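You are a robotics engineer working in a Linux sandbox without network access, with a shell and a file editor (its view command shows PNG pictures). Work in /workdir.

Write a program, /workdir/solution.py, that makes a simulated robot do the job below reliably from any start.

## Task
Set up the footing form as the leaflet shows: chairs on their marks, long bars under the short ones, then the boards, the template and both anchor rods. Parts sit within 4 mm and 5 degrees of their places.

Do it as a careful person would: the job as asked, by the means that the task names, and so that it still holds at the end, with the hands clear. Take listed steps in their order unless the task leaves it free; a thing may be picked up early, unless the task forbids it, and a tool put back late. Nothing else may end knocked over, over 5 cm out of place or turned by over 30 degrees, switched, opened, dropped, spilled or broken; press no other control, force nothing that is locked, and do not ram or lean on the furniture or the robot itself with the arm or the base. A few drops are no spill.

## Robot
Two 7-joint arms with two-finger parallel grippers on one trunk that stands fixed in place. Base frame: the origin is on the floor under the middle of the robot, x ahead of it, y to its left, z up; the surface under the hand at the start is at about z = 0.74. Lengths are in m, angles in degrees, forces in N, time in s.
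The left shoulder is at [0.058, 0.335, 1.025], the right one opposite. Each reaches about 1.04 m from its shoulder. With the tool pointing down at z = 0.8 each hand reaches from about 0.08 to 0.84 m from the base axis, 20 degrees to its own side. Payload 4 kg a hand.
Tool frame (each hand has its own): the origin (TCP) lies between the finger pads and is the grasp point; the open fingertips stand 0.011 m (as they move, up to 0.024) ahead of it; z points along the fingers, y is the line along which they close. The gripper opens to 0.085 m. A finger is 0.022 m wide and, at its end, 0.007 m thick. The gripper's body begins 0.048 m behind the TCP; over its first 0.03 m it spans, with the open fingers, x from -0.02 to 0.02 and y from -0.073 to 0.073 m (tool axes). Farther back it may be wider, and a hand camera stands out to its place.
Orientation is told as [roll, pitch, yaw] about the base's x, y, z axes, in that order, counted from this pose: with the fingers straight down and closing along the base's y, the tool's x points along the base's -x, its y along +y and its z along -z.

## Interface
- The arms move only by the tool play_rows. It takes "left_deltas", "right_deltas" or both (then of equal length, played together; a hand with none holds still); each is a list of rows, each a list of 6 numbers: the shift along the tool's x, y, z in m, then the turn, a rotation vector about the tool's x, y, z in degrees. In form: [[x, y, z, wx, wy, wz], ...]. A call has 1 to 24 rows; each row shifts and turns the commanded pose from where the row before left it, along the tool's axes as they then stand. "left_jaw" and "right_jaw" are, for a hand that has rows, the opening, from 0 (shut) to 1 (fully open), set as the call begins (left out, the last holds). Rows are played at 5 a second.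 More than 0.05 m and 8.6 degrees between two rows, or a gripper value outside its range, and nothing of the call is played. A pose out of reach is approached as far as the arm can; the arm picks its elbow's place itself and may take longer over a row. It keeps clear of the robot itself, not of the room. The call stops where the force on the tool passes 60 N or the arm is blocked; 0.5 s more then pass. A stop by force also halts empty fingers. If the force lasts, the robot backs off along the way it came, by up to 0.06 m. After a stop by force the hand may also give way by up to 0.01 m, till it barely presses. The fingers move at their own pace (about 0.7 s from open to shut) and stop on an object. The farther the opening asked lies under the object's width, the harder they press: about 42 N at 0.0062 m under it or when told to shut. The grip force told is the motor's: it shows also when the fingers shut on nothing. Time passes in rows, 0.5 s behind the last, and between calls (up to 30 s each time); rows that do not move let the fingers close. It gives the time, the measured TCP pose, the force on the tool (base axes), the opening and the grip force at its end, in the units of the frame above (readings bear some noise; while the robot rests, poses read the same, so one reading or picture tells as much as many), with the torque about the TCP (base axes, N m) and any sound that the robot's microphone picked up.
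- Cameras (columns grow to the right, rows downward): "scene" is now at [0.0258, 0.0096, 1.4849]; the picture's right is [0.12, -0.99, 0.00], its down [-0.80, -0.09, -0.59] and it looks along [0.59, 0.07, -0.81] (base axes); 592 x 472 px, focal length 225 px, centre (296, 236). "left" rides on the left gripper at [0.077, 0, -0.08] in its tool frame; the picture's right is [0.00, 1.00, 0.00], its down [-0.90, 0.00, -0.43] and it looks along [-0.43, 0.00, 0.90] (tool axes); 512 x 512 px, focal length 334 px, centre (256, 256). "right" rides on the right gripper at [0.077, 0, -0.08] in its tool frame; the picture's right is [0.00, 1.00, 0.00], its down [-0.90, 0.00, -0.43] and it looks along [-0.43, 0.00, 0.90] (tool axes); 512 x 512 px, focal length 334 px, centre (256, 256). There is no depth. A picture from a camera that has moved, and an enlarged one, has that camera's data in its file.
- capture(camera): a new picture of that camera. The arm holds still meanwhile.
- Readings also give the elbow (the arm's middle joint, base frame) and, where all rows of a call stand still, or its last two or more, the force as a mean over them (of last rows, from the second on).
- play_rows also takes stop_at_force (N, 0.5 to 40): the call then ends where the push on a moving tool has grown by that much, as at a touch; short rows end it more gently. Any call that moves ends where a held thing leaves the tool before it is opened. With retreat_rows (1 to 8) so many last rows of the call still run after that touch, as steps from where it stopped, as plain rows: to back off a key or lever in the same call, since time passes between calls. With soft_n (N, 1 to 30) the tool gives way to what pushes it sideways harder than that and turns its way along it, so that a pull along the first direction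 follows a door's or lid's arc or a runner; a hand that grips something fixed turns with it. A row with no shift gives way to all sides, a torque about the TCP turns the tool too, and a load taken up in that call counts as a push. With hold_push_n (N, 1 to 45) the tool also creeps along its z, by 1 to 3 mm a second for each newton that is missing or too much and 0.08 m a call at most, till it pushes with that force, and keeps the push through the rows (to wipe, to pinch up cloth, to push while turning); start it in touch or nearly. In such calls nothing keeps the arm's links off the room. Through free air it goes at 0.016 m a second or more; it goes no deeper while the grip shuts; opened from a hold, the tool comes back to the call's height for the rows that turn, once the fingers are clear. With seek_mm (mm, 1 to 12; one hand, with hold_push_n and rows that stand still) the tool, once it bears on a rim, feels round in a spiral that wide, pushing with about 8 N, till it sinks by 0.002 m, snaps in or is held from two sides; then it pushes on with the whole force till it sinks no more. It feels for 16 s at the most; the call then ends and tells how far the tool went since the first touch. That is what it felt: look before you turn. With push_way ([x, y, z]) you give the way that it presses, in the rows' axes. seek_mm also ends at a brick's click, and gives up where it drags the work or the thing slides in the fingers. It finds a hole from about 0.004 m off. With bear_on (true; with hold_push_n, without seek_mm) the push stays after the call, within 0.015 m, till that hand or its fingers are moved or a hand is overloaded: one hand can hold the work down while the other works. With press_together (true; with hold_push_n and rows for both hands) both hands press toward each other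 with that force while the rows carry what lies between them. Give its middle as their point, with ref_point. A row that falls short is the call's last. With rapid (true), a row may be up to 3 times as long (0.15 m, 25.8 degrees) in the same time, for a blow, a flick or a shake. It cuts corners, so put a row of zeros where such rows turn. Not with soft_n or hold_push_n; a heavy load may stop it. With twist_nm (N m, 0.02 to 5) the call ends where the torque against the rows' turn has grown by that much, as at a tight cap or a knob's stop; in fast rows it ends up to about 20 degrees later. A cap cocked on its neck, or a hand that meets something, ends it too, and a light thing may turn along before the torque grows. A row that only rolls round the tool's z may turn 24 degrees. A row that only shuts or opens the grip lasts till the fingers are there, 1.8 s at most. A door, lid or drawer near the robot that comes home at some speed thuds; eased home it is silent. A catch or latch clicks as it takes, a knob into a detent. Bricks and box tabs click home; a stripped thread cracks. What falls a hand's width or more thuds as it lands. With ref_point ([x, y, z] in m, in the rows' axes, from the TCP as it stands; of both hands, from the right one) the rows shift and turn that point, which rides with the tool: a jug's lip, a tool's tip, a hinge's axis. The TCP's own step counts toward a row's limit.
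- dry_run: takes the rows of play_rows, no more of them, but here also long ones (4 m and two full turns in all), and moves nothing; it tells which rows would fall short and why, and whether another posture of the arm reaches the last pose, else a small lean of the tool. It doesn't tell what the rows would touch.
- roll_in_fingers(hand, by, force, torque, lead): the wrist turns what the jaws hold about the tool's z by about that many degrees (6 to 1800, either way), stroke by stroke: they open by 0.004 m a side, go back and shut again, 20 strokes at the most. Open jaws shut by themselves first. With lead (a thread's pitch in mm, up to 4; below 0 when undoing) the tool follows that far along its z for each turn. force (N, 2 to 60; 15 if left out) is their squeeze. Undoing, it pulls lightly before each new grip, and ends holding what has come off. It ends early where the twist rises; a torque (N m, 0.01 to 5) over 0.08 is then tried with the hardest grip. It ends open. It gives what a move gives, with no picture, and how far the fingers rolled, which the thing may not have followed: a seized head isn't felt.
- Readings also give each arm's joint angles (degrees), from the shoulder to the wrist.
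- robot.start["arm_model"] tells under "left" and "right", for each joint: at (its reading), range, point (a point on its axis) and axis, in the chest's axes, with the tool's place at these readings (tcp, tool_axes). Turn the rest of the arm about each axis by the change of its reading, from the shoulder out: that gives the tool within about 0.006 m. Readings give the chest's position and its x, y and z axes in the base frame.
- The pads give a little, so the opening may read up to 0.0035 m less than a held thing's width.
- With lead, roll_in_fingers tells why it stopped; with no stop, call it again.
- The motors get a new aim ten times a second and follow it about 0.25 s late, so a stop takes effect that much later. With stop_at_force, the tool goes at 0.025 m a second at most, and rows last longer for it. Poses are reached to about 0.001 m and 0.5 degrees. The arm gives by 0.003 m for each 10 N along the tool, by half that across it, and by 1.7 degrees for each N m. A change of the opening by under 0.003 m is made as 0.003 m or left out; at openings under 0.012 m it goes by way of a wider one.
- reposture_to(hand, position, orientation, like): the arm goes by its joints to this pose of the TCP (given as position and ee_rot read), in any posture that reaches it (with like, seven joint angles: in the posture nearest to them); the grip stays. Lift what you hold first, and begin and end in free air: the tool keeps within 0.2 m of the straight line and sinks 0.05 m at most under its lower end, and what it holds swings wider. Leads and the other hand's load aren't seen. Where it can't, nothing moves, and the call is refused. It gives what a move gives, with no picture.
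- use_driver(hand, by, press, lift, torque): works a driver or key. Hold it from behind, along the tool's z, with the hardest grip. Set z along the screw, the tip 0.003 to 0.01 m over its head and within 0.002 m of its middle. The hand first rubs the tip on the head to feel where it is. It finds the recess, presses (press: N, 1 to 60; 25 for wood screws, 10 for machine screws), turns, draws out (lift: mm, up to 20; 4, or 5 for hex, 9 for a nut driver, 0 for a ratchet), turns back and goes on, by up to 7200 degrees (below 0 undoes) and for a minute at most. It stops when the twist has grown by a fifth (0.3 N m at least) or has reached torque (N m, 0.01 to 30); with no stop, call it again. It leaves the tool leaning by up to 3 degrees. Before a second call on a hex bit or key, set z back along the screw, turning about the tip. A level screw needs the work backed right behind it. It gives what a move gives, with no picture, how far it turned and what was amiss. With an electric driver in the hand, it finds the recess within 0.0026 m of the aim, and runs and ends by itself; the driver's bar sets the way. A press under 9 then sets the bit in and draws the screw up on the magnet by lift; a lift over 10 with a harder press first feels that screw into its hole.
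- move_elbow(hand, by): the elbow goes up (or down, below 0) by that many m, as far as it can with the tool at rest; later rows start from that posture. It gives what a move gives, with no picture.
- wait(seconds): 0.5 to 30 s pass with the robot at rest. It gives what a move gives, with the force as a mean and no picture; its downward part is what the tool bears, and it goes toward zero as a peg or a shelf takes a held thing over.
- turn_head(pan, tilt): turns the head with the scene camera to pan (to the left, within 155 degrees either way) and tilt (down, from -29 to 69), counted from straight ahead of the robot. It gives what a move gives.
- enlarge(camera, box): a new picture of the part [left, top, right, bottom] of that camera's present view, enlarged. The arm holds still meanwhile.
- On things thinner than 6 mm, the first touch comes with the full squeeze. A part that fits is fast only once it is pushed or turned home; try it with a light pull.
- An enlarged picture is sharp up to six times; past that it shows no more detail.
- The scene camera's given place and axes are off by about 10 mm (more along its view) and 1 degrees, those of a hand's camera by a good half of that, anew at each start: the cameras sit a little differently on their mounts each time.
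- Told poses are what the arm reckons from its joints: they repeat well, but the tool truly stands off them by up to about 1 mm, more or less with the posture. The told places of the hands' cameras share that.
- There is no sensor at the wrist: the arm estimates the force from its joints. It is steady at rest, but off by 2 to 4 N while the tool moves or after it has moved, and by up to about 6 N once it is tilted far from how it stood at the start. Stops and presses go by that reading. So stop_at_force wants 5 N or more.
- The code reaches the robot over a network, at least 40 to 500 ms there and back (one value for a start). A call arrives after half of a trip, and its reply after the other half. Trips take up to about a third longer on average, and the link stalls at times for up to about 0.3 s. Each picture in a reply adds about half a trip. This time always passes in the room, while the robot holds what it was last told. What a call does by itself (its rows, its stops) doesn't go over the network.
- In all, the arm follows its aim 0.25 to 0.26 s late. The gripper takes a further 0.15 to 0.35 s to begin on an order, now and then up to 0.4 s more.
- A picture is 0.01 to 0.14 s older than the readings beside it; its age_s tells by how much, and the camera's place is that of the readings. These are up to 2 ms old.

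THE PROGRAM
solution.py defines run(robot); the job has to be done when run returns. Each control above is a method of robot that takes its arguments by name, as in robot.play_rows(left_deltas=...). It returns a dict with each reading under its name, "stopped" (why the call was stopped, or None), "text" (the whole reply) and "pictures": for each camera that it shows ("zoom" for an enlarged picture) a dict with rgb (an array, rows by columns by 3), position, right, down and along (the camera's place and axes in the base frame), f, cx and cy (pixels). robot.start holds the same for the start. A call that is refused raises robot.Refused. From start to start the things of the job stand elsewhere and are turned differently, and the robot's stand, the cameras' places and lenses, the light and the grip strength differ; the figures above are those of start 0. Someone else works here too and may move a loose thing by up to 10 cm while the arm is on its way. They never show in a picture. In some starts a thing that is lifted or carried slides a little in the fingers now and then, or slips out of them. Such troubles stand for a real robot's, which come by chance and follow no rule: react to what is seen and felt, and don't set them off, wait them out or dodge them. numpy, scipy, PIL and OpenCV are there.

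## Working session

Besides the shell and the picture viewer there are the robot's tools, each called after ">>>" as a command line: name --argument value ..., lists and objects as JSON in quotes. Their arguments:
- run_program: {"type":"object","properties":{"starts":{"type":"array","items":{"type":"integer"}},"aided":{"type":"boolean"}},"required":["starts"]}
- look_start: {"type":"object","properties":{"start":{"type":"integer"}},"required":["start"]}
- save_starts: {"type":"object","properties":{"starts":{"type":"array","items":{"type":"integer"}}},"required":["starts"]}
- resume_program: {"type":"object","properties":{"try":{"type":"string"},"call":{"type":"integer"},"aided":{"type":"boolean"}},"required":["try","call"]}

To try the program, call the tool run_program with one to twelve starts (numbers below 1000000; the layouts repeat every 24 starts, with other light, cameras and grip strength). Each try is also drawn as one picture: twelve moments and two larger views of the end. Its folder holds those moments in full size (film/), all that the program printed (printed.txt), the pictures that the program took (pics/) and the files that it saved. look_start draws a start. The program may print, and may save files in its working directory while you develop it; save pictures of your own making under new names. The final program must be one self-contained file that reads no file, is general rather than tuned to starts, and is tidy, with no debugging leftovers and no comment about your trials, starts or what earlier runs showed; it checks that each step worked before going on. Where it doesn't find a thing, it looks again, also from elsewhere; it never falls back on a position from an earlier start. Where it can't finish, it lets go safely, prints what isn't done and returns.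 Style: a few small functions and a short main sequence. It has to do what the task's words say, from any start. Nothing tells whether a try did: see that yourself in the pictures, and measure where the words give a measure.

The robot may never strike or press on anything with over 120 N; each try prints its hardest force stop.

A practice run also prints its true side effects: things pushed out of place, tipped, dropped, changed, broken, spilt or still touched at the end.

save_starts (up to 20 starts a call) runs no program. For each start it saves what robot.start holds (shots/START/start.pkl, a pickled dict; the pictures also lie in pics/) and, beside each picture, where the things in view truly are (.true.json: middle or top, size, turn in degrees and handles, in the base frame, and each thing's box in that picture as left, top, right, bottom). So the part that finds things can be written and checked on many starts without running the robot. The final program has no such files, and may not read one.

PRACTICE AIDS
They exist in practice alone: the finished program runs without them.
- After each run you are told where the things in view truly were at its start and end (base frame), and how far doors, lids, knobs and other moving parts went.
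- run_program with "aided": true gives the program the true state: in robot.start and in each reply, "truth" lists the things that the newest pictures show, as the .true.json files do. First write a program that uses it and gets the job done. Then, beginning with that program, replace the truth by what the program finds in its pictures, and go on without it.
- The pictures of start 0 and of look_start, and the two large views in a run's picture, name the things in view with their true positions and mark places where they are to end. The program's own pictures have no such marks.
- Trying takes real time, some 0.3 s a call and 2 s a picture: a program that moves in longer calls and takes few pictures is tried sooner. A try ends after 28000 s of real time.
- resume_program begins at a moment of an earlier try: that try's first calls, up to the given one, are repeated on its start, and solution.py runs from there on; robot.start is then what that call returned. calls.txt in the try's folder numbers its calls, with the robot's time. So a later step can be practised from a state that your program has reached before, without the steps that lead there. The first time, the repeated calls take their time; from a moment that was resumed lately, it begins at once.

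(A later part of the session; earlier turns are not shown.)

```bash
cd /workdir && grep -v "^\S* \S*   \(look\|let go\)" runs/015_start75/log.txt | cut -c1-190 | grep -v "track chair\|inspect chair" | sed -n '9,75p'
```

```text
[259s c163]  plan chair [ 0.479 -0.509  0.74 ] r 1.6 g[-4. 46.] [c1.5 lean25 tw-105 L0.475 o39] [c0.0 lean25 tw-39 L0.535 o45]
[264s c167]  plan chair [ 0.479 -0.508  0.74 ] r 1.6 g[-4. 46.] [c1.5 lean25 tw-105 L0.474 o39] [c0.0 lean25 tw-39 L0.535 o45]
[295s c191] FILL long bar [ 0.691 -0.041  0.788]
[295s c192]    dry run refuses left
[295s c193]    dry run refuses left
[295s c194]    dry run refuses left
[295s c195]    dry run refuses left
[295s c196]    dry run refuses left
[295s c196] SETBACK in choose_plan there is no way to move the long bar ['casting board [ 0.2 -0.6 -1.1] dy0.1 s1.00/746', 'chair [0.7 0.5 0. ] dy-1.7 s0.83/214'] #15
[362s c251] stock 15 4 [] 96 89 90 93 99 97 100 96 88 80 0 0 0 0 81
[362s c251] FILL long bar [ 0.691 -0.041  0.788]
[400s c256]  plan long bar [ 0.446 -0.236  0.746] l 1.4 g[-3. 22.] [c0.0 lean25 tw-42 L0.584 o31] [c0.3 lean25 tw-65 L0.671 o31]
[414s c267]   track long bar [ 2.  -0.7 -2.7] dy-0.5 s0.75/190 fits 2 inhand [-1.   0.5  6.9] [-0.  -0.1 -0.1] open 0.0129 #17
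[415s c270]   track long bar [ 0.7 -0.  -0.9] dy-0.4 s0.74/177 fits 2 inhand [ 0.3 -0.3  1.2] [ 0.2  0.3 -0.1] open 0.0129 #18
[417s c273]   track long bar [ 0.1 -0.4 -0.4] dy-0.5 s0.76/177 fits 2 inhand [ 0.3 -0.4  0.7] [ 0.1  0.3 -0. ] open 0.0129 #19
[431s c283]   inspect long bar [0.3 0.2 0. ] dy-0.5 s0.94/221 off [ 0.5 -0.3 -0. ] [-0.  0.  0.] others 84 89 86 86 #20
[431s c283] FILL long bar [ 0.591 -0.046  0.788]
[431s c283] ASIDE long bar
[449s c291]  plan short bar [ 0.608 -0.322  0.758] r 2.0 g[-1. 22.] [c0.0 lean15 tw-3 L0.475 o31] [c1.0 lean15 tw-3 L0.647 o31]
[471s c306] not filled long bar
[471s c306] FILL long bar [ 0.591 -0.046  0.788]
[471s c306] ASIDE long bar
[471s c306] SETBACK in set_aside there is no way to move the long bar [] #23
[537s c355] stock 15 4 [] 96 89 90 93 99 100 80 0 0 0 0 81 0 0 83
[537s c355] FILL long bar [ 0.591 -0.046  0.788]
[551s c360]  plan long bar [ 0.608 -0.28   0.757] r 4.9 g[-1. 22.] [c3.7 lean18 tw-3 L0.472 o21] [c0.3 lean15 tw72 L0.584 o31]
[569s c372]   track long bar [-0.3 -0.4 -0.1] dy-0.2 s0.71/176 fits 2 inhand [ 1.3 -0.4 -1.9] [ 0.   0.  -0.1] open 0.0122 #24
[571s c375]   track long bar [-0.1 -0.2 -0.4] dy-0.2 s0.90/176 fits 1 inhand [ 1.1 -0.6 -1.7] [ 0.  0. -0.] open 0.0122 #25
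[584s c384]   inspect long bar [ 0.2 -0.5  0. ] dy-0.2 s0.97/224 off [-0.2 -0.4 -0. ] [ 0.   0.  -0.1] others 84 81 87 88 70 #26
[584s c384] FILL short bar [ 0.645 -0.118  0.801]
[592s c389]  plan short bar [ 0.739 -0.584  0.746] r 1.0 g[-1. 22.] [c0.0 lean15 tw-3 L0.647 o31] [c0.0 lean15 tw-19 L0.559 o31]
[608s c401]   track short bar [ 0.3 -0.3 -0.6] dy0.0 s0.83/133 fits 1 inhand [-1.8 -0.7 -0. ] [ 0.1  0.1 -0.1] open 0.0129 #28
[621s c411]   inspect short bar [-0.4 -0.2 -0.3] dy0.1 s0.73/184 off [-0.7 -0.4 -0. ] [-0. -0. -0.] others 82 82 86 74 93 84 #29
[621s c411] FILL short bar [0.637 0.031 0.801]
[627s c416]  plan short bar [ 0.923 -0.523  0.746] r 20.4 g[-9. 20.] [c18.4 lean45 tw43 L0.707 o65] [c0.3 lean45 tw-42 L0.500 o31]
[636s c421]    play failed right None [0.0096 0.0103] [-18.1  78.5  19.2  34.4 -68.2  46.9  76.8] [-1.   2.4  7.6]
[639s c423]    play failed right None [0.0092 0.0091] [-17.7  74.9  20.2  34.7 -65.7  49.5  73.1] [0.  1.  0.4]
[641s c424] SETBACK in pick_up the fingers did not close on the short bar ['short bar [ 0.8 -0.5  0.3] dy0.4 s0.71/92', 'short bar [ 0.8 -0.5  0.3] dy0.4 s0.71/92'] #31
[700s c475] stock 15 4 [] 96 89 90 93 99 80 0 0 0 0 81 0 0 0 100
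[700s c475] FILL short bar [0.637 0.031 0.801]
[712s c480]  plan short bar [ 0.924 -0.524  0.746] r 17.9 g[ 3. 18.] [c15.0 lean55 tw45 L0.698 o65] [c0.1 lean55 tw-44 L0.484 o31]
[722s c485]    play failed right stopped in row 2 (right hand): the held thing left the tool; the commanded pose is now the measured one [0.0103 0.0201] [-20.5  80.5  14.1  38.1 -84.1  44.1 
[726s c488] SETBACK in pick_up the fingers did not close on the short bar ['short bar [-0.3 -2.2  0.3] dy0.2 s0.85/73', 'short bar [-0.3 -2.2  0.3] dy0.2 s0.85/73'] #33
[778s c534] stock 15 4 [] 96 89 90 93 99 80 0 0 0 0 81 0 0 0 100
[778s c534] FILL short bar [0.637 0.031 0.801]
[791s c539]  plan short bar [ 0.936 -0.531  0.746] r 18.8 g[-21.  22.] [c16.8 lean35 tw32 L0.727 o65] [c0.0 lean35 tw-40 L0.524 o31]
[800s c543]    play failed right None [0.0097 0.0158] [-14.7  81.1  31.2  22.3 -58.1  53.5  50.1] [-3.1  2.7  8.3]
[804s c545]    play failed right None [0.0098 0.0135] [-15.2  78.8  32.   19.5 -55.9  58.1  46.3] [-0.7  0.  -0.1]
[806s c546] SETBACK in pick_up the fingers did not close on the short bar ['short bar [ 1.  -0.8  0.3] dy-0.4 s0.65/92', 'short bar [ 1.  -0.8  0.3] dy-0.4 s0.65/92'] #35
[858s c596] stock 15 4 [] 96 89 90 93 99 80 0 0 0 0 81 0 0 0 0
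[858s c596] FILL short bar [0.637 0.031 0.801]
[868s c601]  plan short bar [ 0.933 -0.525  0.746] r 16.4 g[-24.  20.] [c12.0 lean45 tw40 L0.699 o49] [c2.2 lean45 tw-43 L0.489 o31]
[885s c612]   track short bar [-0.2  0.4 -7.2] dy-0.2 s0.74/82 fits 17 inhand [-8.5 -0.9  6.2] [ 2.1  5.7 -1.8] open 0.0129 #37
[888s c615]   track short bar [-0.3  0.9 -7.5] dy-1.0 s0.72/90 fits 2 inhand [-8.1 -0.6  6.3] [ 2.   5.7 -1.8] open 0.0129 #38
[901s c625]   inspect short bar [ 0.   0.  -0.3] dy0.1 s0.78/184 off [-0.5 -0.7 -0. ] [ 0. -0.  0.] others 75 86 85 92 89 85 70 #39
[901s c625] FILL short board [ 0.649 -0.18   0.752]
[927s c634]  plan short board [0.682 0.184 0.74 ] l 1.4 g[-29.  87.] [c0.0 lean25 tw21 L0.495 o37] [c0.6 lean25 tw54 L0.683 o37]
[941s c645]   track short board [-0.   0.2 -0.2] dy0.2 s0.77/236 fits 2 inhand [ 0.3 -0.5  0.2] [-0.2 -0.  -0.1] open 0.0187 #41
[955s c657]   inspect short board [0.1 0.3 0.4] dy-0.0 s0.84/524 off [-0.2 -0.  -0. ] [ 0.  -0.  -0.1] others 84 82 85 88 78 77 73 53 #42
[955s c657] FILL short board [0.634 0.093 0.752]
[960s c662]  plan short board [0.744 0.23  0.74 ] l 0.0 g[-3. 87.] [c0.0 lean15 tw7 L0.617 o37] [c0.0 lean15 tw30 L0.561 o37]
[975s c674]   track short board [ 0.  -0.9 -1. ] dy-0.3 s0.70/277 fits 19 inhand [-0.4  0.4  0.3] [ 0.4 -0.1 -0.3] open 0.0187 #44
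[990s c685]   inspect short board [0.2 0.2 0.4] dy0.3 s0.83/476 off [-0.2 -0.2 -0. ] [-0.   0.   0.1] others 83 84 93 84 81 77 48 69 100 #45
[990s c685] FILL long board [ 0.752 -0.037  0.752]
[995s c690]  plan long board [0.628 0.324 0.74 ] l 6.9 g[-55.  87.] [c2.4 lean35 tw-1 L0.339 o31] [c1.3 lean35 tw-75 L0.697 o37]
[1012s c702]   track long board [ 0.7 -0.1 -0.9] dy-0.6 s0.84/391 fits 1 inhand [-1.7  0.2  2.9] [ 0.2 -0.2 -0. ] open 0.0187 #47
[1013s c705]   track long board [ 0.4  0.1 -1. ] dy-0.7 s0.86/383 fits 1 inhand [-0.8 -0.4  0.7] [0.6 0.1 0.3] open 0.0187 #48
```

```bash
cd /workdir && sed -n '488,494p;564,567p' runs/015_start82/calls.txt | cut -c1-420; ls runs/015_start82 | grep -v "^[mos][0-9]"
```

```text
488 796.4 s play_rows
489 798.9 s play_rows
490 800.5 s play_rows
491 802.1 s play_rows
492 803.5 s play_rows
493 804.6 s play_rows
494 806.1 s play_rows
564 915.7 s play_rows
565 921.3 s play_rows
566 924.4 s play_rows
567 930.0 s play_rows
calls.txt
data0.pkl
data1.pkl
data10.pkl
data11.pkl
data2.pkl
data3.pkl
data4.pkl
data5.pkl
data6.pkl
data7.pkl
data8.pkl
data9.pkl
film
film.png
log.txt
pics
printed.txt
solution.py
```

```bash
cd /workdir; wc -l src/*.py dev/common.py dev/tail.py; cat src/a_geo.py
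```

```text
  408 src/a_geo.py
  173 src/b_view.py
  161 src/c_arm.py
  329 src/d_find.py
  192 src/e_cell.py
  176 src/f_plan.py
  437 src/g_work.py
   21 dev/common.py
  107 dev/tail.py
 2004 total
"""Sets up the footing form: chairs, long bars, short bars, boards, template, anchor rods.

Parts are found by colour and shape, then measured by fitting their edge models to the
pictures. All poses are 4x4 matrices in the base frame; lengths in m, angles in radians.
"""
from collections import Counter, namedtuple
from functools import cached_property, lru_cache
from itertools import product

import cv2
import numpy as np
from numpy.linalg import inv, norm
from scipy.linalg import block_diag
from scipy.ndimage import gaussian_filter1d
from scipy.optimize import least_squares
from scipy.spatial.transform import Rotation

DEG = np.pi / 180
TABLE = 0.74


# ---------------------------------------------------------------- geometry

def frame(shift=(0, 0, 0), turn=(0, 0, 0)):
    pose = np.eye(4)
    pose[:3, :3] = cv2.Rodrigues(np.array(turn, float))[0]
    pose[:3, 3] = shift
    return pose


def flat(x, y, z, yaw=0.0):
    return frame((x, y, z), (0, 0, yaw))


def nudge(six):
    return frame(six[:3], six[3:6])


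def raised(pose, height):
    return frame((0, 0, height)) @ pose


def apply(pose, points):
    return np.asarray(points) @ pose[:3, :3].T + pose[:3, 3]


def turn_of(pose):
    return Rotation.from_matrix(pose[:3, :3]).as_rotvec()


def yaw_of(pose):
    return np.arctan2(pose[1, 0], pose[0, 0])


def wrap(angle):
    return (angle + np.pi) % (2 * np.pi) - np.pi


def unit(vectors):
    return vectors / np.maximum(norm(vectors, axis=-1, keepdims=True), 1e-12)


def gap(a, b):
    """Distance and angle between two poses."""
    return norm(a[:3, 3] - b[:3, 3]), norm(turn_of(inv(a) @ b))


def tool_pose(point, heading, lean=(0, 0)):
    """Fingers down, camera toward the heading, then the fingers swung toward the lean."""
    return frame(point, (lean[1], -lean[0], 0)) @ flat(0, 0, 0, heading) @ np.diag([1., -1, -1, 1])


def heading_and_lean(tools):
    x, z = tools[..., :3, 0], tools[..., :3, 2]
    ahead = x[..., :2] + z[..., :2] * x[..., 2:] / (1.000001 - z[..., 2:])
    return np.arctan2(ahead[..., 1], ahead[..., 0]), unit(z[..., :2]) * np.arccos(np.clip(-z[..., 2:], -1, 1))


# ---------------------------------------------------------------- shapes

class Shape:
    """Boxes and cylinders (along x) that hide and obstruct, and edges to match in pictures.

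    An edge sample is a row: point, tangent, and the side that is brighter (zero if unknown).
    """

    def __init__(self, spacing=0.004, vagueness=0.0004):
        self.spacing, self.vagueness, self.boxes, self.cylinders = spacing, vagueness, [], []
        self.edges = np.zeros((0, 9))

    def box(self, x, y, z):
        self.boxes.append(np.sort([x, y, z]).T)

    def cylinder(self, start, end, radius):
        self.cylinders.append((start, end, radius))
        self.box((start, end), (-radius, radius), (-radius, radius))

    def line(self, a, b, bright=(0, 0, 0)):
        a, b = np.array(a, float), np.array(b, float)
        count = max(1, round(norm(b - a) / self.spacing))
        rows = [np.r_[a + (b - a) * (i + 0.5) / count, unit(b - a), bright] for i in range(count)]
        self.edges = np.vstack([self.edges, rows])

    def outline(self, x, y, z, inside=0, corner=0.0):
        """A level rectangle; inside is 1 where it is brighter than its surroundings, -1 where darker."""
        (x0, x1), (y0, y1) = sorted(x), sorted(y)
        for side, sign in ((y0, inside), (y1, -inside)):
            self.line((x0 + corner, side, z), (x1 - corner, side, z), (0, sign, 0))
        for side, sign in ((x0, inside), (x1, -inside)):
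            self.line((side, y0 + corner, z), (side, y1 - corner, z), (sign, 0, 0))

    def uprights(self, xs, ys, z):
        for x, y in product(xs, ys):
            self.line((x, y, z[0]), (x, y, z[1]))

    def hole(self, x, z, radius):
        for angle in np.arange(12) * np.pi / 6:
            out = np.array([np.cos(angle), np.sin(angle), 0])
            self.edges = np.vstack([self.edges, np.r_[(x, 0, z) + radius * out, -out[1], out[0], 0, out]])

    def samples(self, eye):
        """The edges, with the outlines that the cylinders show to an eye in the shape's frame."""
        rows = [self.edges]
        toward = np.r_[0, unit(eye[1:])]
        across = np.cross((1, 0, 0), toward)
        for start, end, radius in self.cylinders:
            count = max(1, round((end - start) / self.spacing))
            along = np.outer(start + (end - start) * (np.arange(count) + 0.5) / count, (1, 0, 0))
            cosine = min(radius / max(norm(eye[1:]), 1e-6), 1)
            for sign in (-1, 1):
                out = cosine * toward + sign * np.sqrt(1 - cosine ** 2) * across
                rows.append(np.c_[along + radius * out, np.tile(np.r_[1, 0, 0, out], (count, 1))])
            for x, sign in ((start, -1), (end, 1)):
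                facing = np.sign(eye[0] - x) == sign
                angles = np.linspace(-1.1, 1.1, int(radius / 0.0009)) + np.pi * facing
                out = np.outer(np.cos(angles), toward) + np.outer(np.sin(angles), across)
                rows.append(np.c_[(x, 0, 0) + radius * out, np.cross((1, 0, 0), out),
                                  np.tile((sign, 0, 0), (len(out), 1))])
        return np.vstack(rows)

    @cached_property
    def corners(self):
        return np.array([corner for low, high in self.boxes for corner in product(*zip(low, high))])

    @cached_property
    def bounds(self):
        return np.array([self.corners.min(0), self.corners.max(0)])

    @cached_property
    def core(self):
        """Points spread through the inside of the boxes."""
        points = []
        for low, high in self.boxes:
            counts = np.ceil((high - low) / max(2.5 * self.spacing, 0.0075)).astype(int)
            axes = [a + (b - a) * (np.arange(n) + 0.5) / n for a, b, n in zip(low, high, counts)]
            points.append(np.stack(np.meshgrid(*axes), -1).reshape(-1, 3))
        return np.vstack(points)

    @cached_property
    def skin(self):
        """Points on the surface, closer on the thin pieces."""
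        points = []
        for low, high in self.boxes:
            spacing = np.clip((high - low).min() / 3, 0.003, 0.012)
            axes = [np.linspace(a, b, int(np.ceil((b - a) / spacing)) + 1) for a, b in zip(low, high)]
            grid = np.stack(np.meshgrid(*axes), -1).reshape(-1, 3)
            points.append(grid[((grid == low) | (grid == high)).any(1)])
            if self.cylinders:
                points[-1][:, 1:] *= high[1] / np.maximum(norm(points[-1][:, 1:], axis=1, keepdims=True), high[1])
        return np.vstack(points)


def both(half):
    return -half, half


THICK, HIGH, NOTCH, NOTCH_DEPTH = 0.019, 0.0889, 0.0206, 0.045
MARK_X, MARK_Y = 0.075, 0.05
WALL_X, WALL_Y = 0.1365, 0.1111
PLATE, SEAT, CHAIR_HIGH, PIN = 0.012, 0.0297, 0.06, 0.016
BAR = 0.0127
ROD_HOLE, ROD_BELOW, NUT_TOP, ROD_TOP, WASHER = 0.035, 0.08, 0.014, 0.035, 0.016


def casting_shape():
    shape = Shape(0.007, 0.00015)
    shape.box(both(0.1845), both(0.157), (-PLATE, 0))
    shape.outline(both(0.1843), both(0.157), -0.0005)
    for x, y in product(both(MARK_X), both(MARK_Y)):
        for half, inside in ((0.0245, 1), (0.0215, -1)):
            shape.outline((x - half, x + half), (y - half, y + half), 0, inside, 0.003)
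    for sign in (-1, 1):
        for x, y in (((sign * 0.147, sign * 0.166), both(0.07)), (both(0.08), (sign * 0.1215, sign * 0.1405))):
            shape.box(x, y, (0, 0.0117))
            shape.outline(x, y, 0.0117, 1)
    return shape


def chair_shape():
    shape = Shape(0.002)
    shape.box(both(0.02), both(0.02), (0, 0.0035))
    shape.outline(both(0.02), both(0.02), 0.0035, corner=0.005)
    shape.outline(both(0.02), both(0.02), 0, corner=0.005)
    shape.box(both(0.0115), both(0.0115), (SEAT - 0.004, SEAT))
    shape.outline(both(0.0115), both(0.0115), SEAT, corner=0.005)
    for sx, sy in product((-1, 1), repeat=2):
        x, y = (sx * 0.007, sx * 0.0135), (sy * 0.007, sy * 0.0135)
        tip_x, tip_y = (sx * 0.0105, sx * 0.0135), (sy * 0.0105, sy * 0.0135)
        shape.box(x, y, (0.0035, 0.05))
        shape.box(tip_x, tip_y, (0.05, CHAIR_HIGH))
        shape.uprights(x, y, (0.005, 0.049))
        shape.uprights(x[1:], y[1:], (0.049, CHAIR_HIGH))
        shape.outline(tip_x, tip_y, CHAIR_HIGH)
    return shape


def bar_shape(length):
    shape = Shape()
    shape.cylinder(-length / 2, length / 2, BAR / 2 - 0.0004)
    return shape


def board_shape(notch_at, open_above):
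    """A board on its edge, with a notch near each end; those with notches above carry a pin."""
    shape, y, top = Shape(), both(THICK / 2), HIGH - 0.0007
    inner, outer, end = notch_at - NOTCH / 2, notch_at + NOTCH / 2, notch_at + 0.0299
    floor = HIGH - NOTCH_DEPTH if open_above else NOTCH_DEPTH
    body, toothed = ((0, floor), (floor, top)) if open_above else ((floor, top), (0, floor))
    teeth = [(-end, -outer), both(inner), (outer, end)]
    shape.box(both(end), y, body)
    for x in teeth:
        shape.box(x, y, toothed)
    for x in teeth if open_above else [both(end)]:
        shape.outline(x, y, top, 1)
    for x in [both(end)] if open_above else teeth:
        shape.outline(x, y, 0.0003)
    for x in ((-outer, -inner), (inner, outer)):
        shape.outline(x, y, floor)
        shape.uprights(x, y, toothed)
    shape.uprights(both(end), y, (0, top))
    if open_above:
        shape.box(both(0.003), both(0.003), (top, HIGH + PIN))
    return shape


def template_shape():
    shape = Shape()
    shape.box(both(0.158), both(0.019), (0, THICK - 0.0007))
    for z in (0.0007, THICK - 0.0007):
        shape.outline(both(0.158), both(0.019), z)
    for sign, (x, radius) in product((-1, 1), ((ROD_HOLE, 0.0069), (WALL_X, 0.00365))):
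        shape.hole(sign * x, THICK - 0.0009, radius)
    return shape


def rod_shape():
    """Along x from the tip to the top, with the origin under the washer."""
    shape = Shape(0.003)
    for start, end, radius in ((-ROD_BELOW, 0, 0.006), (0, 0.003, WASHER), (0.003, NUT_TOP, 0.0103),
                               (NUT_TOP, ROD_TOP, 0.006)):
        shape.cylinder(start, end, radius)
    return shape


def block_shape():
    shape = Shape()
    shape.box(both(0.065), both(0.03), (0, 0.0395))
    shape.outline(both(0.065), both(0.03), 0.0395, 1)
    for x in both(0.03):
        shape.hole(x, 0.04, 0.0072)
    return shape


def rest_shape():
    shape = Shape()
    for sign in (-1, 1):
        beam, rail = (sign * 0.048, sign * 0.067), (sign * 0.069, sign * 0.083)
        shape.box(both(0.085), beam, (0, 0.013))
        shape.box(rail, both(0.048), (0, 0.01))
        shape.outline(rail, both(0.048), 0.01, 1)
        for x in ((-0.085, -0.074), (-0.052, -0.032), (-0.01, 0.01), (0.032, 0.052), (0.074, 0.085)):
            shape.box(x, beam, (0.013, 0.022))
            shape.outline(x, beam, 0.022, 1)
    return shape


def leaflet_shape():
    """Behind its lower edge, which runs along y."""
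    shape = Shape()
    for step in range(6):
        shape.box((0.028 * step if step else -0.012, 0.2), both(0.212), (0, 0.045 * (step + 1)))
    return shape


def fingertip_reach(opening):
    return np.sqrt(0.0572 ** 2 - (opening / 2 - 0.0055) ** 2) - 0.0329


@lru_cache(None)
def gripper_shape(opening):
    shape, half, tip = Shape(), opening / 2, fingertip_reach(opening)
    for sign in (-1, 1):
        for x, inner, outer, near, far in ((0.011, 0, 0.007, 0.012, 0), (0.011, 0, 0.010, 0.024, 0.012),
                                           (0.011, 0, 0.014, 0.038, 0.024), (0.0195, 0.002, 0.032, 0.072, 0.038)):
            shape.box(both(x), (sign * (half + inner), sign * (half + outer)), (tip - near, tip - far))
    shape.box(both(0.02), both(0.073), (-0.1, -0.048))
    shape.box(both(0.04), both(0.045), (-0.15, -0.075))
    shape.box(both(0.047), both(0.047), (-0.36, -0.15))
    shape.box((0.047, 0.08), both(0.047), (-0.2, -0.14))
    shape.box((0.058, 0.106), both(0.02), (-0.12, -0.074))
    return shape


def fingertips_shape():
    """The outline that the open pads show to the hand's camera."""
    shape, tip = Shape(0.0015, 0), fingertip_reach(0.085)
    shape.box(both(0.001), both(0.001), (0, 0.001))
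    for sign in (-1, 1):
        inner = sign * 0.0425
        shape.line((0.009, inner, tip), (-0.009, inner, tip), (0, -sign, 0))
        shape.line((-0.011, inner, tip - 0.003), (-0.011, inner, tip - 0.034), (0, -sign, 0))
        shape.line((0.011, inner, tip), (0.011, inner + sign * 0.006, tip))
    return shape


SHAPES = {
    "casting board": casting_shape(), "chair": chair_shape(),
    "long bar": bar_shape(0.21), "short bar": bar_shape(0.16),
    "short board": board_shape(WALL_Y, True), "long board": board_shape(WALL_X, False),
    "template": template_shape(), "rod": rod_shape(),
    "rod block": block_shape(), "bar rest": rest_shape(), "leaflet": leaflet_shape(),
    "fingertips": fingertips_shape(),
}


def crossing(boxes, eye, rays):
    """How far along each ray it enters and leaves each box."""
    a, b = (boxes[:, 0] - eye) / rays, (boxes[:, 1] - eye) / rays
    return np.minimum(a, b).max(2), np.maximum(a, b).min(2)


class Thing:
    """A shape at a pose. A fitted thing also tells what share of how many edge samples were met."""

    def __init__(self, kind, pose, shape=None):
        self.kind, self.pose, self.shape = kind, pose, shape or SHAPES[kind]
        self.share, self.count = 0.0, 0

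    @property
    def at(self):
        return self.pose[:3, 3]

    @property
    def corners(self):
        return apply(self.pose, self.shape.corners)

    @property
    def middle(self):
        return apply(self.pose, self.shape.bounds.mean(0))

    @property
    def confirmed(self):
        return self.share > 0.55 and self.count > 40

    @property
    def refuted(self):
        return self.share < 0.38 and self.count > 80

    def moved(self, pose):
        return Thing(self.kind, pose, self.shape)

    def adopt(self, fit):
        """Takes on a new measurement; one that differs by no more than its noise counts half."""
        step = inv(self.pose) @ fit.pose
        slight = norm(fit.corners - self.corners, axis=1).max() < 0.002
        self.pose = self.pose @ frame(step[:3, 3] / 2, turn_of(step) / 2) if slight else fit.pose

    def distance(self, points, limit=np.inf):
        """Of each point from the thing, up to the limit; below zero inside."""
        (low, high), boxes = self.shape.bounds, np.array(self.shape.boxes)
        local, distances = apply(inv(self.pose), points), np.full(len(points), limit)
        if self.shape.cylinders:
            local[:, 1], local[:, 2] = norm(local[:, 1:], axis=1), 0
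        near = ((local > low - limit) & (local < high + limit)).all(1)
        out = np.maximum(boxes[:, 0] - local[near, None], local[near, None] - boxes[:, 1])
        distances[near] = (norm(np.maximum(out, 0), axis=2) + np.minimum(out.max(2), 0)).min(1)
        return np.minimum(distances, limit)

    def hides(self, points, eye):
        """Which points lie behind the thing, seen from the eye."""
        back = inv(self.pose)
        eye = apply(back, eye)
        rays = (apply(back, points) - eye)[:, None] + 1e-9
        enter, leave = crossing(self.shape.bounds[None], eye, rays)
        hidden = ((enter < leave) & (enter < 1) & (leave > 0))[:, 0]
        if not hidden.any():
            return hidden
        rays = rays[hidden]
        enter, leave = crossing(np.array(self.shape.boxes) + [[0.0004], [-0.0004]], eye, rays)
        if self.shape.cylinders:
            radii = np.array([cylinder[2] for cylinder in self.shape.cylinders]) - 0.0004
            square = (rays[..., 1:] ** 2).sum(2)
            middle = -(rays[..., 1:] @ eye[1:]) / square
            spread = middle ** 2 - (eye[1:] @ eye[1:] - radii ** 2) / square
            half = np.where(spread > 0, np.sqrt(abs(spread)), -1)
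            enter, leave = np.maximum(enter, middle - half), np.minimum(leave, middle + half)
        hidden[hidden] = ((enter < leave) & (enter < 1) & (enter > 0)).any(1)
        return hidden
```

```bash
cd /workdir; cat src/b_view.py src/c_arm.py
```

```text
# ---------------------------------------------------------------- pictures and edge fitting

class View:
    """A picture, the pose of its camera, and the parts of the robot that may be in the way."""

    def __init__(self, picture, pose, blockers=(), tint=0.0):
        self.rgb, self.tint, self.cues = picture["rgb"].astype(np.float32), tint, {}
        self.focal, self.centre = picture["f"], np.array([picture["cx"], picture["cy"]]) - 0.5
        self.pose, self.blockers = pose, blockers

    @property
    def eye(self):
        return self.pose[:3, 3]

    @cached_property
    def redness(self):
        """A picture in which the chairs are bright, whatever light falls on them."""
        return (300 * (self.rgb[..., 0] - self.rgb[..., 1]) / (self.rgb.sum(2) + 25))[..., None].repeat(3, 2)

    def pixels(self, seen):
        """Of points in the camera's frame."""
        return seen[..., :2] / np.maximum(seen[..., 2:], 1e-3) * self.focal + self.centre

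    def project(self, points):
        return self.pixels(apply(inv(self.pose), points))

    def shows(self, pixels, margin=3):
        return ((pixels > margin) & (pixels < np.array(self.rgb.shape[1::-1]) - 1 - margin)).all(-1)

    def sees(self, points, things=()):
        clear = self.shows(self.project(points))
        for thing in [*self.blockers, *things]:
            clear[clear] = ~thing.hides(points[clear], self.eye)
        return clear

    def free(self, things, level):
        """A mask of the pixels in which nothing known stands over that level."""
        mask = np.zeros(self.rgb.shape[:2], np.float32)
        mask[2:-2, 2:-2] = 1
        for thing in [*self.blockers, *things]:
            for corners in thing.corners.reshape(-1, 8, 3):
                seen = apply(inv(self.pose), np.maximum(corners, (-np.inf, -np.inf, level)))
                if corners[:, 2].max() > level and seen[:, 2].min() > 0.01:
                    cv2.fillConvexPoly(mask, cv2.convexHull(np.int32(self.pixels(seen).round())), 0)
        return mask


def told_pose(picture):
    axes = Rotation.from_matrix(np.c_[picture["right"], picture["down"], picture["along"]])
    return frame(picture["position"], axes.as_rotvec())


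def lookup(image, pixels):
    pixels = pixels.astype(np.float32)
    return cv2.remap(image, pixels[..., 0], pixels[..., 1], cv2.INTER_LINEAR, borderMode=cv2.BORDER_REPLICATE)


class Trace:
    """The edge samples of a thing that a view shows, and the picture's edges next to them."""

    def __init__(self, view, thing, others):
        eye = apply(inv(thing.pose), view.eye)
        samples = thing.shape.samples(eye)
        rays = samples[:, :3] - eye
        across = np.cross(unit(rays), samples[:, 3:6])
        apart = norm(across, axis=1) * thing.shape.spacing * view.focal / norm(rays, axis=1)
        keep = np.diff(np.cumsum(np.minimum(apart / 2, 1)) // 1, prepend=0) > 0
        self.view, self.image, self.vagueness, self.sided = view, view.rgb, thing.shape.vagueness, thing.kind != "rod"
        if thing.kind == "chair":
            beyond = [apply(thing.pose, eye + 2 * (rays + side * unit(across))) for side in both(0.001)]
            left, right = (thing.hides(points, view.eye) for points in beyond)
            samples[:, 6:], keep, self.image = unit(across) * (right - 0.5)[:, None], keep & (left != right), view.redness
        self.samples = samples[keep][view.sees(apply(thing.pose, samples[keep, :3]), [thing, *others])]
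        self.points, self.met = self.samples[:, :3], np.zeros(len(self.samples), bool)

    def search(self, seen_pose, width):
        """Looks across each sample for the strongest few edges within about that distance."""
        def pixels(offsets):
            return self.view.pixels(apply(seen_pose, self.points + 1e-4 * offsets))
        scale = self.view.focal / apply(seen_pose, self.points)[:, 2]
        self.width, self.slack = np.clip(round(width * np.median(scale)), 3, 45), np.maximum(0.00035 * scale, 0.7)
        self.origin = pixels(0)
        tangent = unit(pixels(self.samples[:, 3:6]) - self.origin)
        self.normal = tangent[:, ::-1] * (1, -1)
        side = np.sign(((pixels(self.samples[:, 6:]) - self.origin) * self.normal).sum(1))
        self.swell, polarity = side * np.hypot(0.4, self.vagueness * scale), (side * self.sided)[:, None]
        steps = np.arange(-self.width - 3, self.width + 3.1, 0.5)
        across = self.origin[:, None] + steps[:, None] * self.normal[:, None]
        colours = sum(lookup(self.image, across + k * tangent[:, None]) for k in (-2, -1, 0, 1, 2)) / 5
        slope = 2 * gaussian_filter1d(colours, 1.5, axis=1, order=1)
        strength = np.where(polarity, polarity * slope.mean(2), norm(slope, axis=2) / 1.73)
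        left, middle, right = strength[:, 4:-6], strength[:, 5:-5], strength[:, 6:-4]
        peaks = np.where((middle > left) & (middle >= right), middle, 0)
        fine = steps[5:-5] + 0.25 * (left - right) / np.minimum(left - 2 * middle + right, -1e-6)
        best = np.argsort(-peaks, axis=1)[:, :4]
        peaks = np.take_along_axis(peaks, best, 1)
        self.found = np.take_along_axis(fine, best, 1)
        self.weight = np.clip((peaks - 1.5) / 5, 0, 1) * np.clip(peaks / (0.5 * peaks[:, :1] + 1e-6), 0, 1)

    def offsets(self, seen_pose):
        return ((self.view.pixels(apply(seen_pose, self.points)) - self.origin) * self.normal).sum(1)

    def pull(self, offsets, narrowing):
        """How far each sample lies from its likely edge, and the weight of that."""
        spread = np.maximum(self.width / narrowing, self.slack)
        misses = self.found - offsets[:, None]
        likely = self.weight * np.exp(-0.5 * (misses / spread[:, None]) ** 2)
        total = likely.sum(1)
        miss, sure = (likely * misses).sum(1) / (total + 1e-9), total / (total + 0.2)
        self.met = (sure > 0.4) & (abs(miss) < 1.7 * self.slack)
        return miss, sure / np.maximum(spread, 1) ** 2


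def align(pairs, arrange, sigma, widths):
    """Finds the parameters, each with its prior spread, that lay the models on the pictures' edges.

    pairs holds (view, thing, other things); arrange gives, for each pair, the thing's pose in the
    camera's frame. The bright parts of each pair may also look a little swollen or shrunk.
    Returns the parameters and the last trace of each pair.
    """
    sigma = np.array(sigma, float)
    values = np.zeros(len(sigma))
    for width in widths:
        poses = arrange(values)
        traces = [Trace(view, thing.moved(view.pose @ pose), others) for (view, thing, others), pose in zip(pairs, poses)]
        live = [(i, trace) for i, trace in enumerate(traces) if len(trace.points)]
        if not live:
            break
        for i, trace in live:
            trace.search(poses[i], width)

        def offsets(parameters):
            moved = arrange(parameters)
            return np.concatenate([trace.offsets(moved[i]) for i, trace in live])

        slopes = np.stack([offsets(values + step) / 1e-5 for step in 1e-5 * np.eye(len(sigma))], 1)
        slopes = np.hstack([slopes, block_diag(*[trace.swell[:, None] for _, trace in live])])
        begun, firmness = np.r_[values, np.zeros(len(live))], np.r_[sigma ** -2, np.ones(len(live))]
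        cuts, change = np.cumsum([len(trace.points) for _, trace in live])[:-1], np.zeros(len(begun))
        for narrowing in np.geomspace(2, 6, 8):
            now = np.split(slopes @ change, cuts)
            misses, weights = np.hstack([trace.pull(part, narrowing) for (_, trace), part in zip(live, now)])
            normal = slopes.T @ (weights[:, None] * slopes) + np.diag(firmness)
            change += np.linalg.solve(normal, slopes.T @ (weights * misses) - firmness * (begun + change))
        values = values + change[:len(sigma)]
    return values, traces


def refine(thing, views, others, sigma, anchors=(), pivot=None, widths=(0.008, 0.003)):
    """The thing fitted to the views. It may move as sigma says, in the pivot's axes or its own.

    Each view may be a little off; the anchors, things whose poses are known, set it right.
    """
    pivot, centre = thing.pose if pivot is None else pivot, frame(thing.middle)
    held, backs = inv(pivot) @ thing.pose, [inv(view.pose) @ centre for view in views]
    pairs = [(view, thing, others) for view in views]
    pairs += [(view, anchor, [thing, *others]) for anchor in anchors for view in views]

    def arrange(values):
        cameras = [back @ nudge(six) @ frame(-thing.middle) for back, six in zip(backs, values[6:].reshape(-1, 6))]
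        poses = [pivot @ nudge(values) @ held] + [anchor.pose for anchor in anchors]
        return [camera @ pose for pose in poses for camera in cameras]

    jitter = [0.001] * 3 + [0.002] * 3 if anchors else [0.0005, 0.0005, 0.001] + [0.0005] * 3
    values, traces = align(pairs, arrange, [*sigma, *jitter * len(views)], widths)
    fitted = thing.moved(pivot @ nudge(values) @ held)
    met = np.concatenate([trace.met for trace in traces[:len(views)]])
    lengthwise = np.concatenate([abs(trace.samples[:, 3]) > 0.7 for trace in traces[:len(views)]])
    shares = [met[group].mean() for group in (lengthwise, ~lengthwise) if group.sum() >= 5]
    fitted.share, fitted.count = np.mean(shares or 0), len(met)
    return fitted


# ---------------------------------------------------------------- arms

UPPER_ARM, FOREARM, WRIST, REACH, FULL_OPEN = 0.4208, 0.3143, 0.3095, 0.729, 0.085
CAMERA = frame((0.077, 0, -0.08), (0, -25.5 * DEG, 0)) @ flat(0, 0, 0, np.pi / 2)


class Setback(Exception):
    """A step that did not work and may be tried again."""


class Arm:
    """One arm. Its poses are the told ones, corrected by what its camera has seen."""

    def __init__(self, cell, name):
        self.cell, self.robot, self.name = cell, cell.robot, name
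        self.side = 1 if name == "left" else -1
        start = self.robot.start
        self.shoulder = np.add(start["chest position"], start["arm_model"][name]["point"][1])
        self.home = tool_pose((0.45, 0.6 * self.side, 1.04), 0.5 * self.side)
        self.offset, self.camera, self.tint = np.eye(4), CAMERA, 0.0
        self.aim = self.told()
        self.load = None  # the part in the fingers, in the tool's frame
        self.plan = None  # how it was taken

    def read(self, what):
        return np.array(self.cell.reply[f"{self.name}_{what}"], float)

    def told(self):
        turn = Rotation.from_euler("xyz", self.read("ee_rot"), degrees=True).as_rotvec()
        return frame(self.read("position"), turn) @ np.diag([-1., 1, -1, 1])

    @property
    def pose(self):
        return self.offset @ self.told()

    @property
    def opening(self):
        return min(round(float(self.read("opening")), 3), FULL_OPEN)

    @property
    def holding(self):
        return self.load is not None and -0.005 < self.read("opening") - self.plan.grip.width < 0.003

    @property
    def wound(self):
        """Whether the joints have drifted far from the plain posture with the elbow up."""
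        joints = self.read("joint angles")
        return min(joints[[1, 5]]) < 0 or abs(joints[[2, 4]]).max() > 75

    def span(self, tools):
        """From the shoulder to the wrist."""
        return tools[..., :3, 3] - WRIST * tools[..., :3, 2] - self.shoulder

    def twist(self, tools):
        """About how far the last joint stands from the middle of its range."""
        span = self.span(tools)
        return wrap(heading_and_lean(tools)[0] - np.arctan2(span[..., 1], span[..., 0]))

    def strain(self, tools):
        """How awkward each pose is with the elbow up; infinite out of reach."""
        length, along = norm(self.span(tools), axis=-1), unit(self.span(tools))
        cosine = np.clip((FOREARM ** 2 + length ** 2 - UPPER_ARM ** 2) / (2 * FOREARM * length), -1, 1)[..., None]
        forearm = cosine * along - np.sqrt(1 - cosine ** 2) * unit((0, 0, 1) - along[..., 2:] * along)
        bend = np.arccos(np.clip((forearm * tools[..., :3, 2]).sum(-1), -1, 1)) / DEG
        stoop = np.arccos(np.clip((self.span(tools) - FOREARM * forearm)[..., 2] / UPPER_ARM, -1, 1)) / DEG
        twist = abs(self.twist(tools)) / DEG
        strain = (np.maximum(abs(length - 0.52) - 0.14, 0) / 0.04) ** 2 + (twist / 100) ** 4 \
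            + (np.maximum(abs(bend - 55) - 35, 0) / 15) ** 2 + (np.maximum(22 - stoop, 0) / 10) ** 2
        return np.where((length > 0.28) & (length < REACH) & (bend < 112) & (twist < 140), strain, np.inf)

    def drawn_in(self, tool):
        """The pose, moved toward the shoulder on its level if it is out of reach."""
        span = self.span(tool)
        excess = norm(span[:2]) - np.sqrt(max(REACH ** 2 - span[2] ** 2, 0.01))
        return frame(np.r_[-max(excess, 0) * unit(span[:2]), 0]) @ tool

    def between(self, a, b, step=0.045, turn=7.5 * DEG):
        """Poses on the straight way from a to b that keep the last joint inside its range."""
        (heading, lean), (goal_heading, goal_lean) = heading_and_lean(a), heading_and_lean(b)
        swing = wrap(goal_heading - heading)
        swing += 2 * np.pi * round((self.twist(b) - self.twist(a) - swing) / (2 * np.pi))
        count = max(norm(b[:3, 3] - a[:3, 3]) / step, (abs(swing) + norm(goal_lean - lean)) / turn, 1)
        return [tool_pose(a[:3, 3] + t * (b[:3, 3] - a[:3, 3]), heading + t * swing, lean + t * (goal_lean - lean))
                for t in np.linspace(0, 1, int(np.ceil(count - 0.02)) + 1)[1:]]

    def rows(self, goals, **sizes):
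        """The told poses on the way through the goals, and the rows that lead there."""
        poses = [self.aim]
        for goal in goals:
            poses += self.between(poses[-1], inv(self.offset) @ goal, **sizes)
        steps = [inv(a) @ b for a, b in zip(poses, poses[1:])]
        return poses[1:], [np.r_[step[:3, 3], turn_of(step) / DEG].tolist() for step in steps]

    def play(self, rows, aim, **options):
        reply = self.cell.reply = self.robot.play_rows(**{f"{self.name}_deltas": rows}, **options)
        distance, angle = gap(aim, self.told())
        self.aim = self.told() if reply["stopped"] or distance > 0.002 or angle > DEG else aim
        return not reply["stopped"] and distance < 0.008 and angle < 4 * DEG

    def move(self, *goals, step=0.045, **options):
        """Goes through the goals; tells whether it got there."""
        poses, rows = self.rows(goals, step=step)
        return all(self.play(rows[i:i + 24], poses[i:i + 24][-1], **options) for i in range(0, len(rows), 24))

    def set_jaws(self, opening):
        self.play([[0.0] * 6] * 2, self.aim, **{f"{self.name}_jaw": float(np.clip(opening / FULL_OPEN, 0, 1))})

    def can_follow(self, goals):
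        rows = self.rows(goals, step=0.5, turn=45 * DEG)[1]
        return "fall short" not in self.robot.dry_run(**{f"{self.name}_deltas": rows[:24]})["text"]

    def reposture(self, tool):
        """Goes by the joints to the pose, with the elbow up and the wrist unwound."""
        told = inv(self.offset) @ tool
        angles = Rotation.from_matrix(told[:3, :3] @ np.diag([-1, 1, -1])).as_euler("xyz", degrees=True)
        bearing = np.arctan2(*self.span(told)[1::-1])
        like = [-self.side * bearing / DEG, 25, 0, 85, 0, 60, -self.side * self.twist(told) / DEG]
        self.cell.reply = self.robot.reposture_to(hand=self.name, position=told[:3, 3].tolist(),
                                                  orientation=angles.tolist(), like=[float(a) for a in like])
        self.aim = self.told()

    def solids(self):
        """The gripper and the links, as they stand."""
        things = [Thing("hand", self.pose, gripper_shape(self.opening))]
        joints = [self.shoulder, self.read("elbow"), self.shoulder + self.span(self.pose)]
        for a, b in zip(joints, joints[1:]):
            link = Shape()
            link.cylinder(-0.05, norm(b - a) + 0.05, 0.06)
            axis = np.cross((1, 0, 0), b - a)
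            things.append(Thing("link", frame(a, unit(axis) * np.arctan2(norm(axis), (b - a)[0])), link))
        return things

    def viewpoint(self, target, distance, twist, lean, aside):
        """The tool pose from which the camera looks at the target from that far."""
        bearing = np.arctan2(*(target - self.shoulder)[1::-1])
        tool = tool_pose((0, 0, 0), bearing + twist, lean * np.array([np.cos(bearing + aside), np.sin(bearing + aside)]))
        return frame(target - apply(tool @ CAMERA, (0, 0, distance))) @ tool


@lru_cache(None)
def hand_points(*openings):
    """Points on the gripper at these openings, and the room that each wants on top of the least."""
    points = np.unique(np.vstack([gripper_shape(opening).skin for opening in openings]), axis=0)
    return points, np.interp(-points[:, 2], (0.015, 0.05, 0.1, 0.3), (0, 0.003, 0.006, 0.02))


def clearance(points, margins, things, limit):
    """The least room between the points, less their margins, and the things, up to the limit."""
    margins = np.broadcast_to(margins, len(points))
    for thing in things:
        corners, reach = thing.corners, limit + margins
        near = np.nonzero(points[:, 2] - reach < corners[:, 2].max())[0]
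        outside = np.maximum(corners.min(0) - points[near], points[near] - corners.max(0)).max(1)
        near = near[outside < reach[near]]
        if len(near):
            limit = min(limit, (thing.distance(points[near], reach[near].max()) - margins[near]).min() + 1e-9)
        if limit < 0:
            break
    return limit
```

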